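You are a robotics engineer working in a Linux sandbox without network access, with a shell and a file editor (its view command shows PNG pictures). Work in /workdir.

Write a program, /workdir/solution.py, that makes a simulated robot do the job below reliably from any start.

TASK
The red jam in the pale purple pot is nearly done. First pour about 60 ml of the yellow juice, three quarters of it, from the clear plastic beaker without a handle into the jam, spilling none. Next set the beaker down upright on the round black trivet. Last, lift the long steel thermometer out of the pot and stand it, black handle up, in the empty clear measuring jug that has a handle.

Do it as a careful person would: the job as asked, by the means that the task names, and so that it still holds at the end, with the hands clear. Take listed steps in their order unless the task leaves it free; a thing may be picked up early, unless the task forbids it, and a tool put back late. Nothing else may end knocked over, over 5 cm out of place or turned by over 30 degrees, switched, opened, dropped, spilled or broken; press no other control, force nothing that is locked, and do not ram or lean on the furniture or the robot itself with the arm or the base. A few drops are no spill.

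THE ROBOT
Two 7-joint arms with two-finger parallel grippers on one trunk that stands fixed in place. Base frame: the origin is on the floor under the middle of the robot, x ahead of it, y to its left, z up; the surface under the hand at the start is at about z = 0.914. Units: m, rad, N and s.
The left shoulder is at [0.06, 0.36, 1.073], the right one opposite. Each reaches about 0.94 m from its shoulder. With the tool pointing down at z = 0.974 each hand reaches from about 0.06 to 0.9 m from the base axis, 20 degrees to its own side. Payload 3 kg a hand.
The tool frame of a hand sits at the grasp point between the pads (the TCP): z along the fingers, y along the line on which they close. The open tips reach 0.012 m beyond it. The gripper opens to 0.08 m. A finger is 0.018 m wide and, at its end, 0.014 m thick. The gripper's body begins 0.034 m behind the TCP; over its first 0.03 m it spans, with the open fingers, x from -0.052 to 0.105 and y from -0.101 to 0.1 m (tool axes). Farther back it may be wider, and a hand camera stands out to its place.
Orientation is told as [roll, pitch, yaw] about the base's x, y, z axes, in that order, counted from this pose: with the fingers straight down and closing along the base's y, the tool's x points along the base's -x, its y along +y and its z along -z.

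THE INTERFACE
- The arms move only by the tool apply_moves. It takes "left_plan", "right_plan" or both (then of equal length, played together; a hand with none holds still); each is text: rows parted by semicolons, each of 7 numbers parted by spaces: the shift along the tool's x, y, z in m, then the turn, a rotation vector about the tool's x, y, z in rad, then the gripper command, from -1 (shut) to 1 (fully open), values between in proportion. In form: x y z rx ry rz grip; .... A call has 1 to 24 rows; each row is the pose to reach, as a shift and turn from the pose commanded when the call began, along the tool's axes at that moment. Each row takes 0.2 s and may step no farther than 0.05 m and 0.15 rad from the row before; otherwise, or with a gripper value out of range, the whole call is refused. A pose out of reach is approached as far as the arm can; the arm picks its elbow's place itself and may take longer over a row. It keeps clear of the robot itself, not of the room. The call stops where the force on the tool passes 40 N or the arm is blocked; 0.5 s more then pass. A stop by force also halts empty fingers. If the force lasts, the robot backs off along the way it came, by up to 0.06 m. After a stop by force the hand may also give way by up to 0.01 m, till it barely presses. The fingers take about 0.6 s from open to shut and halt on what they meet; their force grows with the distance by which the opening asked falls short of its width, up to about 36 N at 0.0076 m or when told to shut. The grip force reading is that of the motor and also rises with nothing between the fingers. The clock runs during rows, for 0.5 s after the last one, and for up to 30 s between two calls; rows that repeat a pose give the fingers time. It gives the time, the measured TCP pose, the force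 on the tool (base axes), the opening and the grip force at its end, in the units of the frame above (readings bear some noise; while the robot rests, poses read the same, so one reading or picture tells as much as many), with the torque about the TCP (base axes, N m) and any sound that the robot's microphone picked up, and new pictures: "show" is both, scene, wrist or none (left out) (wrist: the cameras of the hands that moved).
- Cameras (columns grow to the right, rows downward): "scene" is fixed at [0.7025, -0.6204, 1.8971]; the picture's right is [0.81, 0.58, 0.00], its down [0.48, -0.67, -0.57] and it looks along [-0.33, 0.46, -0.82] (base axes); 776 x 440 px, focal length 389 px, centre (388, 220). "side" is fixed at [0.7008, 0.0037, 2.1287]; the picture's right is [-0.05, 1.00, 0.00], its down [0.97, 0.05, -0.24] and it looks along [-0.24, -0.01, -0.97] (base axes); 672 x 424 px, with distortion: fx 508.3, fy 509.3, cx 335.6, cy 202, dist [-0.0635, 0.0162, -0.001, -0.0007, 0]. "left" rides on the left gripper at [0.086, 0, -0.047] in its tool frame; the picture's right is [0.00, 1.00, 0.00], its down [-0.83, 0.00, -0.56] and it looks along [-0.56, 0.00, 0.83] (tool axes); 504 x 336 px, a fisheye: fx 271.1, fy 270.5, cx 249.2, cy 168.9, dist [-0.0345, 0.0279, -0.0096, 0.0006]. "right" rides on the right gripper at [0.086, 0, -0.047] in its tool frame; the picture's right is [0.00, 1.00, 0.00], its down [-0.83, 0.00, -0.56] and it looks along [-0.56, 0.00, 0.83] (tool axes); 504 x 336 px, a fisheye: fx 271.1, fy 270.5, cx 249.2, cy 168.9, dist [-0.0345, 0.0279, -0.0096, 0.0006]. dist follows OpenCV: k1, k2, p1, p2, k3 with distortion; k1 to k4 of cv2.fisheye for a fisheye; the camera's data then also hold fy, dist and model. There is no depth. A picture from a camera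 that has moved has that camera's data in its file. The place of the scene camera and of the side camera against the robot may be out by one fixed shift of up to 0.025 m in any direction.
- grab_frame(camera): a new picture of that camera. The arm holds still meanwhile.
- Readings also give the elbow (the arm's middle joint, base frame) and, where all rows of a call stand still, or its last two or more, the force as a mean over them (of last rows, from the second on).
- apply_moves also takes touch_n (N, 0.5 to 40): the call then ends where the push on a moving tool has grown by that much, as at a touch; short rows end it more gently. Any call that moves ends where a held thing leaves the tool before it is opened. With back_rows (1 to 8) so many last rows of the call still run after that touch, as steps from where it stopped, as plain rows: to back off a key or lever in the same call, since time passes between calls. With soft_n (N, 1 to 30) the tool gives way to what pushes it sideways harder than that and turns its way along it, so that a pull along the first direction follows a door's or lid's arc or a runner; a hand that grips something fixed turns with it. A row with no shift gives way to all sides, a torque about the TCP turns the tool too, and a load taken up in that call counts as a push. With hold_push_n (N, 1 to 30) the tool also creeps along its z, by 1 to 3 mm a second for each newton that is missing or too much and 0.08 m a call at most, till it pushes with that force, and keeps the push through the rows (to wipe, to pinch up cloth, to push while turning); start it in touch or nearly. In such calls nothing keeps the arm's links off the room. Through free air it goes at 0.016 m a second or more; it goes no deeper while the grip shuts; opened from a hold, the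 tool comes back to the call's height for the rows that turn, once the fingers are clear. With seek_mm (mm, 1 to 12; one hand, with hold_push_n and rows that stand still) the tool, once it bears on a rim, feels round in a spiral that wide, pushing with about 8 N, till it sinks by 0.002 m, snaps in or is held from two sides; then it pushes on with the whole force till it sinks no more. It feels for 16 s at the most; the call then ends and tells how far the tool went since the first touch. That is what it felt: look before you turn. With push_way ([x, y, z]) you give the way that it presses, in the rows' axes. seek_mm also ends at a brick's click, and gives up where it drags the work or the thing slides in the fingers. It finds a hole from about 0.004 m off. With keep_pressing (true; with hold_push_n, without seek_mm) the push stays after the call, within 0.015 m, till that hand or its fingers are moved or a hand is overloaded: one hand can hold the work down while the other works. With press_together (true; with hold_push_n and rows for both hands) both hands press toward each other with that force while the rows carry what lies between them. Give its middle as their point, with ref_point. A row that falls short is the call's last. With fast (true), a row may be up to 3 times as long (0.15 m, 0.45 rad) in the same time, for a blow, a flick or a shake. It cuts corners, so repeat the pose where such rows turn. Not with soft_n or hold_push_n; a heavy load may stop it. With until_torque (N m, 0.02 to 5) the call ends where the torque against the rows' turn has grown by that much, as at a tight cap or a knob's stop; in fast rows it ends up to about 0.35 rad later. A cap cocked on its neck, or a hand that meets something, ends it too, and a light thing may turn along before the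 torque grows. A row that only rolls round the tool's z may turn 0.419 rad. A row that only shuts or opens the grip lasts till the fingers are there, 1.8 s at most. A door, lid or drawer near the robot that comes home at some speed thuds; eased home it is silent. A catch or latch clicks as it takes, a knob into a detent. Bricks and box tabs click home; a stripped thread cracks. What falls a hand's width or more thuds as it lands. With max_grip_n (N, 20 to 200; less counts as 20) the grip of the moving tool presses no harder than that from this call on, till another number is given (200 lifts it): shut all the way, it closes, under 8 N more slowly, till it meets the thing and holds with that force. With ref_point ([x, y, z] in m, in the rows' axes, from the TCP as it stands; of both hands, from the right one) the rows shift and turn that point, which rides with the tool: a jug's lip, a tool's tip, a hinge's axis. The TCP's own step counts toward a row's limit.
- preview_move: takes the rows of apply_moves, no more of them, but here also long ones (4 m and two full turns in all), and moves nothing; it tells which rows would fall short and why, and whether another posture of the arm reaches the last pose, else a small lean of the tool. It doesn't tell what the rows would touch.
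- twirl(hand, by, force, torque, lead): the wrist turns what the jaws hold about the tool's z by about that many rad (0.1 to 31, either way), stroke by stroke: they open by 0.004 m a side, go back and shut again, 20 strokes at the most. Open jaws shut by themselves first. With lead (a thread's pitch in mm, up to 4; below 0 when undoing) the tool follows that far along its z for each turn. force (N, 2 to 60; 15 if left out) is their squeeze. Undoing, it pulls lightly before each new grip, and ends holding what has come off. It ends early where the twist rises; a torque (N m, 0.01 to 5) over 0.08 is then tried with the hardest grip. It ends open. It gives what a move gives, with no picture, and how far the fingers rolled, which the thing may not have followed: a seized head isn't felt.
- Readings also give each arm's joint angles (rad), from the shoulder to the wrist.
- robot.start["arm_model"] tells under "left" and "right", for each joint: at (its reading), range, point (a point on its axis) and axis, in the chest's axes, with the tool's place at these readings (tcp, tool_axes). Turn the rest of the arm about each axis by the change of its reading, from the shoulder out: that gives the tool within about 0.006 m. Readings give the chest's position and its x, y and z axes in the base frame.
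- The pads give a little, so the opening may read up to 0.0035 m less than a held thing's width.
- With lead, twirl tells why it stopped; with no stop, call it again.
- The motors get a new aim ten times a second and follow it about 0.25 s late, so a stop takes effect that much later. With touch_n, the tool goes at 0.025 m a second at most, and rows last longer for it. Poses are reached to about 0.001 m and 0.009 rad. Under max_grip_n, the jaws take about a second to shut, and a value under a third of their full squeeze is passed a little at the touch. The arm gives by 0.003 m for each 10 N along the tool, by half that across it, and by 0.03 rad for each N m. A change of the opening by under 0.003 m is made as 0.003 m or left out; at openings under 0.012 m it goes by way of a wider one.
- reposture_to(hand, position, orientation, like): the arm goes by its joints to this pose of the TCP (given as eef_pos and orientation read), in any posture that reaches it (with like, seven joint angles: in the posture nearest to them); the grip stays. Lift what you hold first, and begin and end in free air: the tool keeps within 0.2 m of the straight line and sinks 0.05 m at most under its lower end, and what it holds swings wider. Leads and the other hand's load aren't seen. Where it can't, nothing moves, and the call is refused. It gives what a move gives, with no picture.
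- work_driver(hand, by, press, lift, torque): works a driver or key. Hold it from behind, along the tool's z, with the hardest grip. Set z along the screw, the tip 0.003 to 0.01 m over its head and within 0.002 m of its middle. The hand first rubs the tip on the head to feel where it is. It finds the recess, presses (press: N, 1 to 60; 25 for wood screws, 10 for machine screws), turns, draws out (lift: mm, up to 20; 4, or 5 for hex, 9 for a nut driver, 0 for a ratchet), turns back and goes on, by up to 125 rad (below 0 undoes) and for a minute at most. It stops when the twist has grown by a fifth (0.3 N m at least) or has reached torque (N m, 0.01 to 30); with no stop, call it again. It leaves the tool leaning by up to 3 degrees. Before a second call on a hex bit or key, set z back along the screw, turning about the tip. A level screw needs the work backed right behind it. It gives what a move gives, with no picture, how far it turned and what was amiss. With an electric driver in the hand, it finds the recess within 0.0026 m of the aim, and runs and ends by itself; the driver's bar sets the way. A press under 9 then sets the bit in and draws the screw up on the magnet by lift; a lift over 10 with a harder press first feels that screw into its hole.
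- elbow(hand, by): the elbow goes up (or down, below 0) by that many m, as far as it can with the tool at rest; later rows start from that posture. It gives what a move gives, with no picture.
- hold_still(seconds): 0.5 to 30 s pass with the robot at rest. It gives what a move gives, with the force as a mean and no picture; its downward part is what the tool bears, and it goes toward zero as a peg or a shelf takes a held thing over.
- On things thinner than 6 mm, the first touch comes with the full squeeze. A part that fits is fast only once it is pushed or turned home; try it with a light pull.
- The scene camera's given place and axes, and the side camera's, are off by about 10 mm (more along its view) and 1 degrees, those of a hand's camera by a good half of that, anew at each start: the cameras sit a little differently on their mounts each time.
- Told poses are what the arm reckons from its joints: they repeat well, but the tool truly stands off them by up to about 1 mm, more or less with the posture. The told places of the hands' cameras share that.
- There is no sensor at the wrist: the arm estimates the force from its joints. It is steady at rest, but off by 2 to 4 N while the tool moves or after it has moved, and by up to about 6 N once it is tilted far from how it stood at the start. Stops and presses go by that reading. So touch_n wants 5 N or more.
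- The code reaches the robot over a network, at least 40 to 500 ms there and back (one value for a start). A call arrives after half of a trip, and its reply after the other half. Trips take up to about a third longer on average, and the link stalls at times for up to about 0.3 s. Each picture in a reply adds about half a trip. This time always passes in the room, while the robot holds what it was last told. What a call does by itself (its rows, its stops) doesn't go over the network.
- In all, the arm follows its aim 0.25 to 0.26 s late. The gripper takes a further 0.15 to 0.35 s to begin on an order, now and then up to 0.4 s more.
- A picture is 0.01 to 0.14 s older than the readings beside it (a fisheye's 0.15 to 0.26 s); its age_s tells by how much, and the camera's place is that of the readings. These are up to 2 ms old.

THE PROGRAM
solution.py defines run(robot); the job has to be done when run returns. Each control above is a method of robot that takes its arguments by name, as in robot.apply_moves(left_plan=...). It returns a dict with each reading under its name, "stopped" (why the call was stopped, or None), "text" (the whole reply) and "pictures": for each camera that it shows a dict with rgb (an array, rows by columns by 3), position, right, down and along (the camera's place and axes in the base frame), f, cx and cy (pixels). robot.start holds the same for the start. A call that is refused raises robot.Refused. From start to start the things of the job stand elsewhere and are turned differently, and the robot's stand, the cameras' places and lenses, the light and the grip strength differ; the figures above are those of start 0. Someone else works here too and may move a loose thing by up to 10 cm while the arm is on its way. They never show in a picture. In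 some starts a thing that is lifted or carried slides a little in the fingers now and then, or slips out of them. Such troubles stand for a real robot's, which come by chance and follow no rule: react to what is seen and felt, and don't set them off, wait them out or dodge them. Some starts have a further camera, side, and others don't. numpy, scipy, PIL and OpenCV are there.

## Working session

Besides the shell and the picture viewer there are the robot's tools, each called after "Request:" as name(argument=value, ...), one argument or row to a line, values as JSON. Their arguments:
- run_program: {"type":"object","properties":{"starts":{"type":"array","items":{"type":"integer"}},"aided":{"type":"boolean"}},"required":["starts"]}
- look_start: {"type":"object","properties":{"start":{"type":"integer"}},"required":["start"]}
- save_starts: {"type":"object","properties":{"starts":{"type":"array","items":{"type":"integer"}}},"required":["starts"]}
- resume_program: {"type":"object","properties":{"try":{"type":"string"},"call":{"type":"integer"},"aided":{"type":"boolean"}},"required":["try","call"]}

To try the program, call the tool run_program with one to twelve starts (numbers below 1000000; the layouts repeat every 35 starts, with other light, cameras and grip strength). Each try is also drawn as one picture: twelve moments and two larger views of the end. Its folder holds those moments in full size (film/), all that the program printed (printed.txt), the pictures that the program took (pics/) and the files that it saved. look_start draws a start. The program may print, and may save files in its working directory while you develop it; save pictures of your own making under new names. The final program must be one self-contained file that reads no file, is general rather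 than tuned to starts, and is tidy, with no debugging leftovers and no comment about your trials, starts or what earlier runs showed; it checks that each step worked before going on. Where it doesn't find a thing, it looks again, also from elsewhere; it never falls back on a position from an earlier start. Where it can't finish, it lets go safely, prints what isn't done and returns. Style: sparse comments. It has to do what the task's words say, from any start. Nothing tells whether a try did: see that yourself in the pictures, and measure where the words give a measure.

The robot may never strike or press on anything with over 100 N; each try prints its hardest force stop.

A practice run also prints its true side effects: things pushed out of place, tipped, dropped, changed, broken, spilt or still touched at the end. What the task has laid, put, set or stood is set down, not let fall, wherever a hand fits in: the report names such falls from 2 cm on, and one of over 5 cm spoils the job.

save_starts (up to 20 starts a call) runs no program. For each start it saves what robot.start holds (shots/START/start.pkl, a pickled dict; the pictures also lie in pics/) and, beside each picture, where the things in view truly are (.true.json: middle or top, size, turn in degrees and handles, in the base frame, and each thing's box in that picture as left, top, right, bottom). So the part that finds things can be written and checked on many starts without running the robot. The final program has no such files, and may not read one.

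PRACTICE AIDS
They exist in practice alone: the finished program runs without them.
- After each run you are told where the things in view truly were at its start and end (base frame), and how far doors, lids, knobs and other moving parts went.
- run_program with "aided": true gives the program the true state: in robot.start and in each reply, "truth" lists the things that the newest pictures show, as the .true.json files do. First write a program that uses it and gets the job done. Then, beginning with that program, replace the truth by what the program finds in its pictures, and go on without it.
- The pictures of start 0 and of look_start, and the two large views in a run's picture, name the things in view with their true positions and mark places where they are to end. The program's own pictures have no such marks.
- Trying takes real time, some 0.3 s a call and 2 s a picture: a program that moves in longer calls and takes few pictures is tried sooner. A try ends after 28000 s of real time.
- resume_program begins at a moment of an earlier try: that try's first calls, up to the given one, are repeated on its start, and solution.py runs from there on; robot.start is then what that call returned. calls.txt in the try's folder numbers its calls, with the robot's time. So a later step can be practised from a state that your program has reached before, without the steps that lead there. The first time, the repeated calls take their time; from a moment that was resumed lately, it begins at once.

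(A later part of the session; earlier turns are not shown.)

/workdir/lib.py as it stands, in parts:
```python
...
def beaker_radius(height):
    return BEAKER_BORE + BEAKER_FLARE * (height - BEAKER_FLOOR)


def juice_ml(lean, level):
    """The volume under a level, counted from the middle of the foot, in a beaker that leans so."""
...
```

```bash
cd /workdir
python - <<'E'
import lib as S,numpy as np
for t in (45,55,60,65,70,72,73.8,75,76,77,77.8,79,80,81,82,83):
    a=t*S.DEG; lip=S.BEAKER_HEIGHT*np.cos(a)-S.beaker_radius(S.BEAKER_HEIGHT)*np.sin(a)
    print(t,[round(S.juice_ml(a,lip+d),1) for d in (0,.001,.002,.003)])
E
cat fake.py tf.py; cat t14.py
```

```text
45 [np.float64(245.5), np.float64(252.2), np.float64(258.9), np.float64(265.6)]
55 [np.float64(171.0), np.float64(178.6), np.float64(186.1), np.float64(193.8)]
60 [np.float64(130.5), np.float64(137.7), np.float64(145.0), np.float64(152.4)]
65 [np.float64(93.4), np.float64(100.0), np.float64(106.7), np.float64(113.6)]
70 [np.float64(60.9), np.float64(66.6), np.float64(72.6), np.float64(78.9)]
72 [np.float64(49.2), np.float64(54.7), np.float64(60.3), np.float64(66.3)]
73.8 [np.float64(39.5), np.float64(44.6), np.float64(50.0), np.float64(55.6)]
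75 [np.float64(33.4), np.float64(38.3), np.float64(43.4), np.float64(48.8)]
76 [np.float64(28.7), np.float64(33.3), np.float64(38.2), np.float64(43.4)]
77 [np.float64(24.1), np.float64(28.5), np.float64(33.2), np.float64(38.3)]
77.8 [np.float64(20.7), np.float64(24.9), np.float64(29.4), np.float64(34.3)]
79 [np.float64(15.8), np.float64(19.8), np.float64(24.0), np.float64(28.6)]
80 [np.float64(12.2), np.float64(15.8), np.float64(19.8), np.float64(24.1)]
81 [np.float64(8.8), np.float64(12.1), np.float64(15.9), np.float64(20.0)]
82 [np.float64(5.8), np.float64(8.8), np.float64(12.2), np.float64(16.1)]
83 [np.float64(3.3), np.float64(5.8), np.float64(8.9), np.float64(12.5)]
import pickle,json,numpy as np,glob,sys
from scipy.spatial.transform import Rotation
class Refused(Exception): pass
class Fake:
    Refused=Refused
    def __init__(s,n,S):
        s.S=S
        s.start=pickle.load(open(f'shots/{n}/start.pkl','rb'))
        T={}
        for f in glob.glob(f'shots/{n}/pics/*.true.json'):
            d=json.load(open(f))
            for t in (d if isinstance(d,list) else d['things']): T.setdefault(t['name'],{}).update(t)
        s.truth=list(T.values())
        s.start['truth']=s.truth
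        s.state=dict(s.start); s.t=0
        s.ch={k:S.Chain(s.start['arm_model'][k],np.array(s.start['chest position'])) for k in('left','right')}
        s.q={k:np.array(s.start[k+'_joint angles']) for k in s.ch}
        s.cmd={k:(np.array(s.start[k+'_eef_pos']),Rotation.from_euler('xyz',s.start[k+'_orientation']).as_matrix()@S.DOWN) for k in s.ch}
        s.w={k:.08 for k in s.ch}
    def rep(s,text=''):
        r=dict(t=s.t,stopped=None,text=text,truth=s.truth,pictures={})
        for k in s.ch:
            r[k+'_eef_pos']=s.cmd[k][0]; r[k+'_orientation']=Rotation.from_matrix(s.cmd[k][1]@s.S.DOWN).as_euler('xyz')
            r[k+'_grip_width']=s.w[k]; r[k+'_joint angles']=s.q[k]; r[k+'_wrist_force']=[0,0,0]
        return r
    def apply_moves(s,left_plan=None,right_plan=None,**o):
        text=''
        for k,pl in(('left',left_plan),('right',right_plan)):
            if not pl: continue
            rows=np.array([[float(v) for v in r.split()] for r in pl.split(';')])
            assert len(rows)<=24
            p0,R0=s.cmd[k]; last=(p0,R0)
            for r in rows:
                p,R=p0+R0@r[:3],R0@s.S.turn(r[3:6])
                assert np.linalg.norm(p-last[0])<=.05 and np.linalg.norm(s.S.rotvec(R@last[1].T))<=.15
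                q,miss,_=s.ch[k].track(s.q[k][None],p[None],R[None],5); s.q[k]=q[0]; last=(p,R); s.t+=.2
                if miss[0]>.01: text='out of reach'
            s.cmd[k]=last; s.w[k]=max((rows[-1,6]+1)*.04,.003 if k=='left' else .006)
        s.t+=.7
        return s.rep(text)
    def preview_move(s,**k): return dict(text='fine')
    def hold_still(s,seconds): s.t+=seconds; return s.rep()
    def grab_frame(s,camera): return dict(truth=s.truth,pictures={})
EDGES={0:.34,3:.24,4:.34,12:.34,13:.29,15:.29,16:.34,17:.29,26:.29,31:.29,33:.39}
_init=Fake.__init__
def init(s,n,S):
    _init(s,n,S); j=[t for t in s.truth if t['name']=='jar lid']
    s.edge=j[0]['centre'][0]-.455 if j else EDGES[n%35]
Fake.__init__=init
import sys,time,solution as S,traceback,os
from fake import Fake
import why
if os.environ.get("WHY"): why.hook()
for n in map(int,sys.argv[1:]):
    t=time.time(); r=Fake(n,S); print('== start',n)
    try: S.run(r)
    except Exception: traceback.print_exc()
    print('time',round(time.time()-t,1),round(r.t))
from t12 import *
H=held(np.array([0,.0008,.001,.02,0,0]))
for run in RUNS:
    t=[e for e in shots(run) if e['tag'][:4]=='tilt']
    if not t: continue
    print(run[4:].ljust(9),end='')
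    for e,g in [(t[0],np.arange(56,110,4))]+([(x,np.arange(8,50,3)) for x in t[-2:] if x['tag']!='tilt68'] if len(t)>6 else [(t[-1],np.arange(56,110,4))]):
        t0=time.time(); ml,h,share=S.gauge(view(run,e),(e['p'],e['R']),H,g)
        print('%5.1f %.2f'%(ml,share),np.round((h[0]-H[0])*1000).astype(int),np.round((h[1]-H[1])[:2]*57,1),end=' | ')
    print(round(time.time()-t0,1),flush=True)
```

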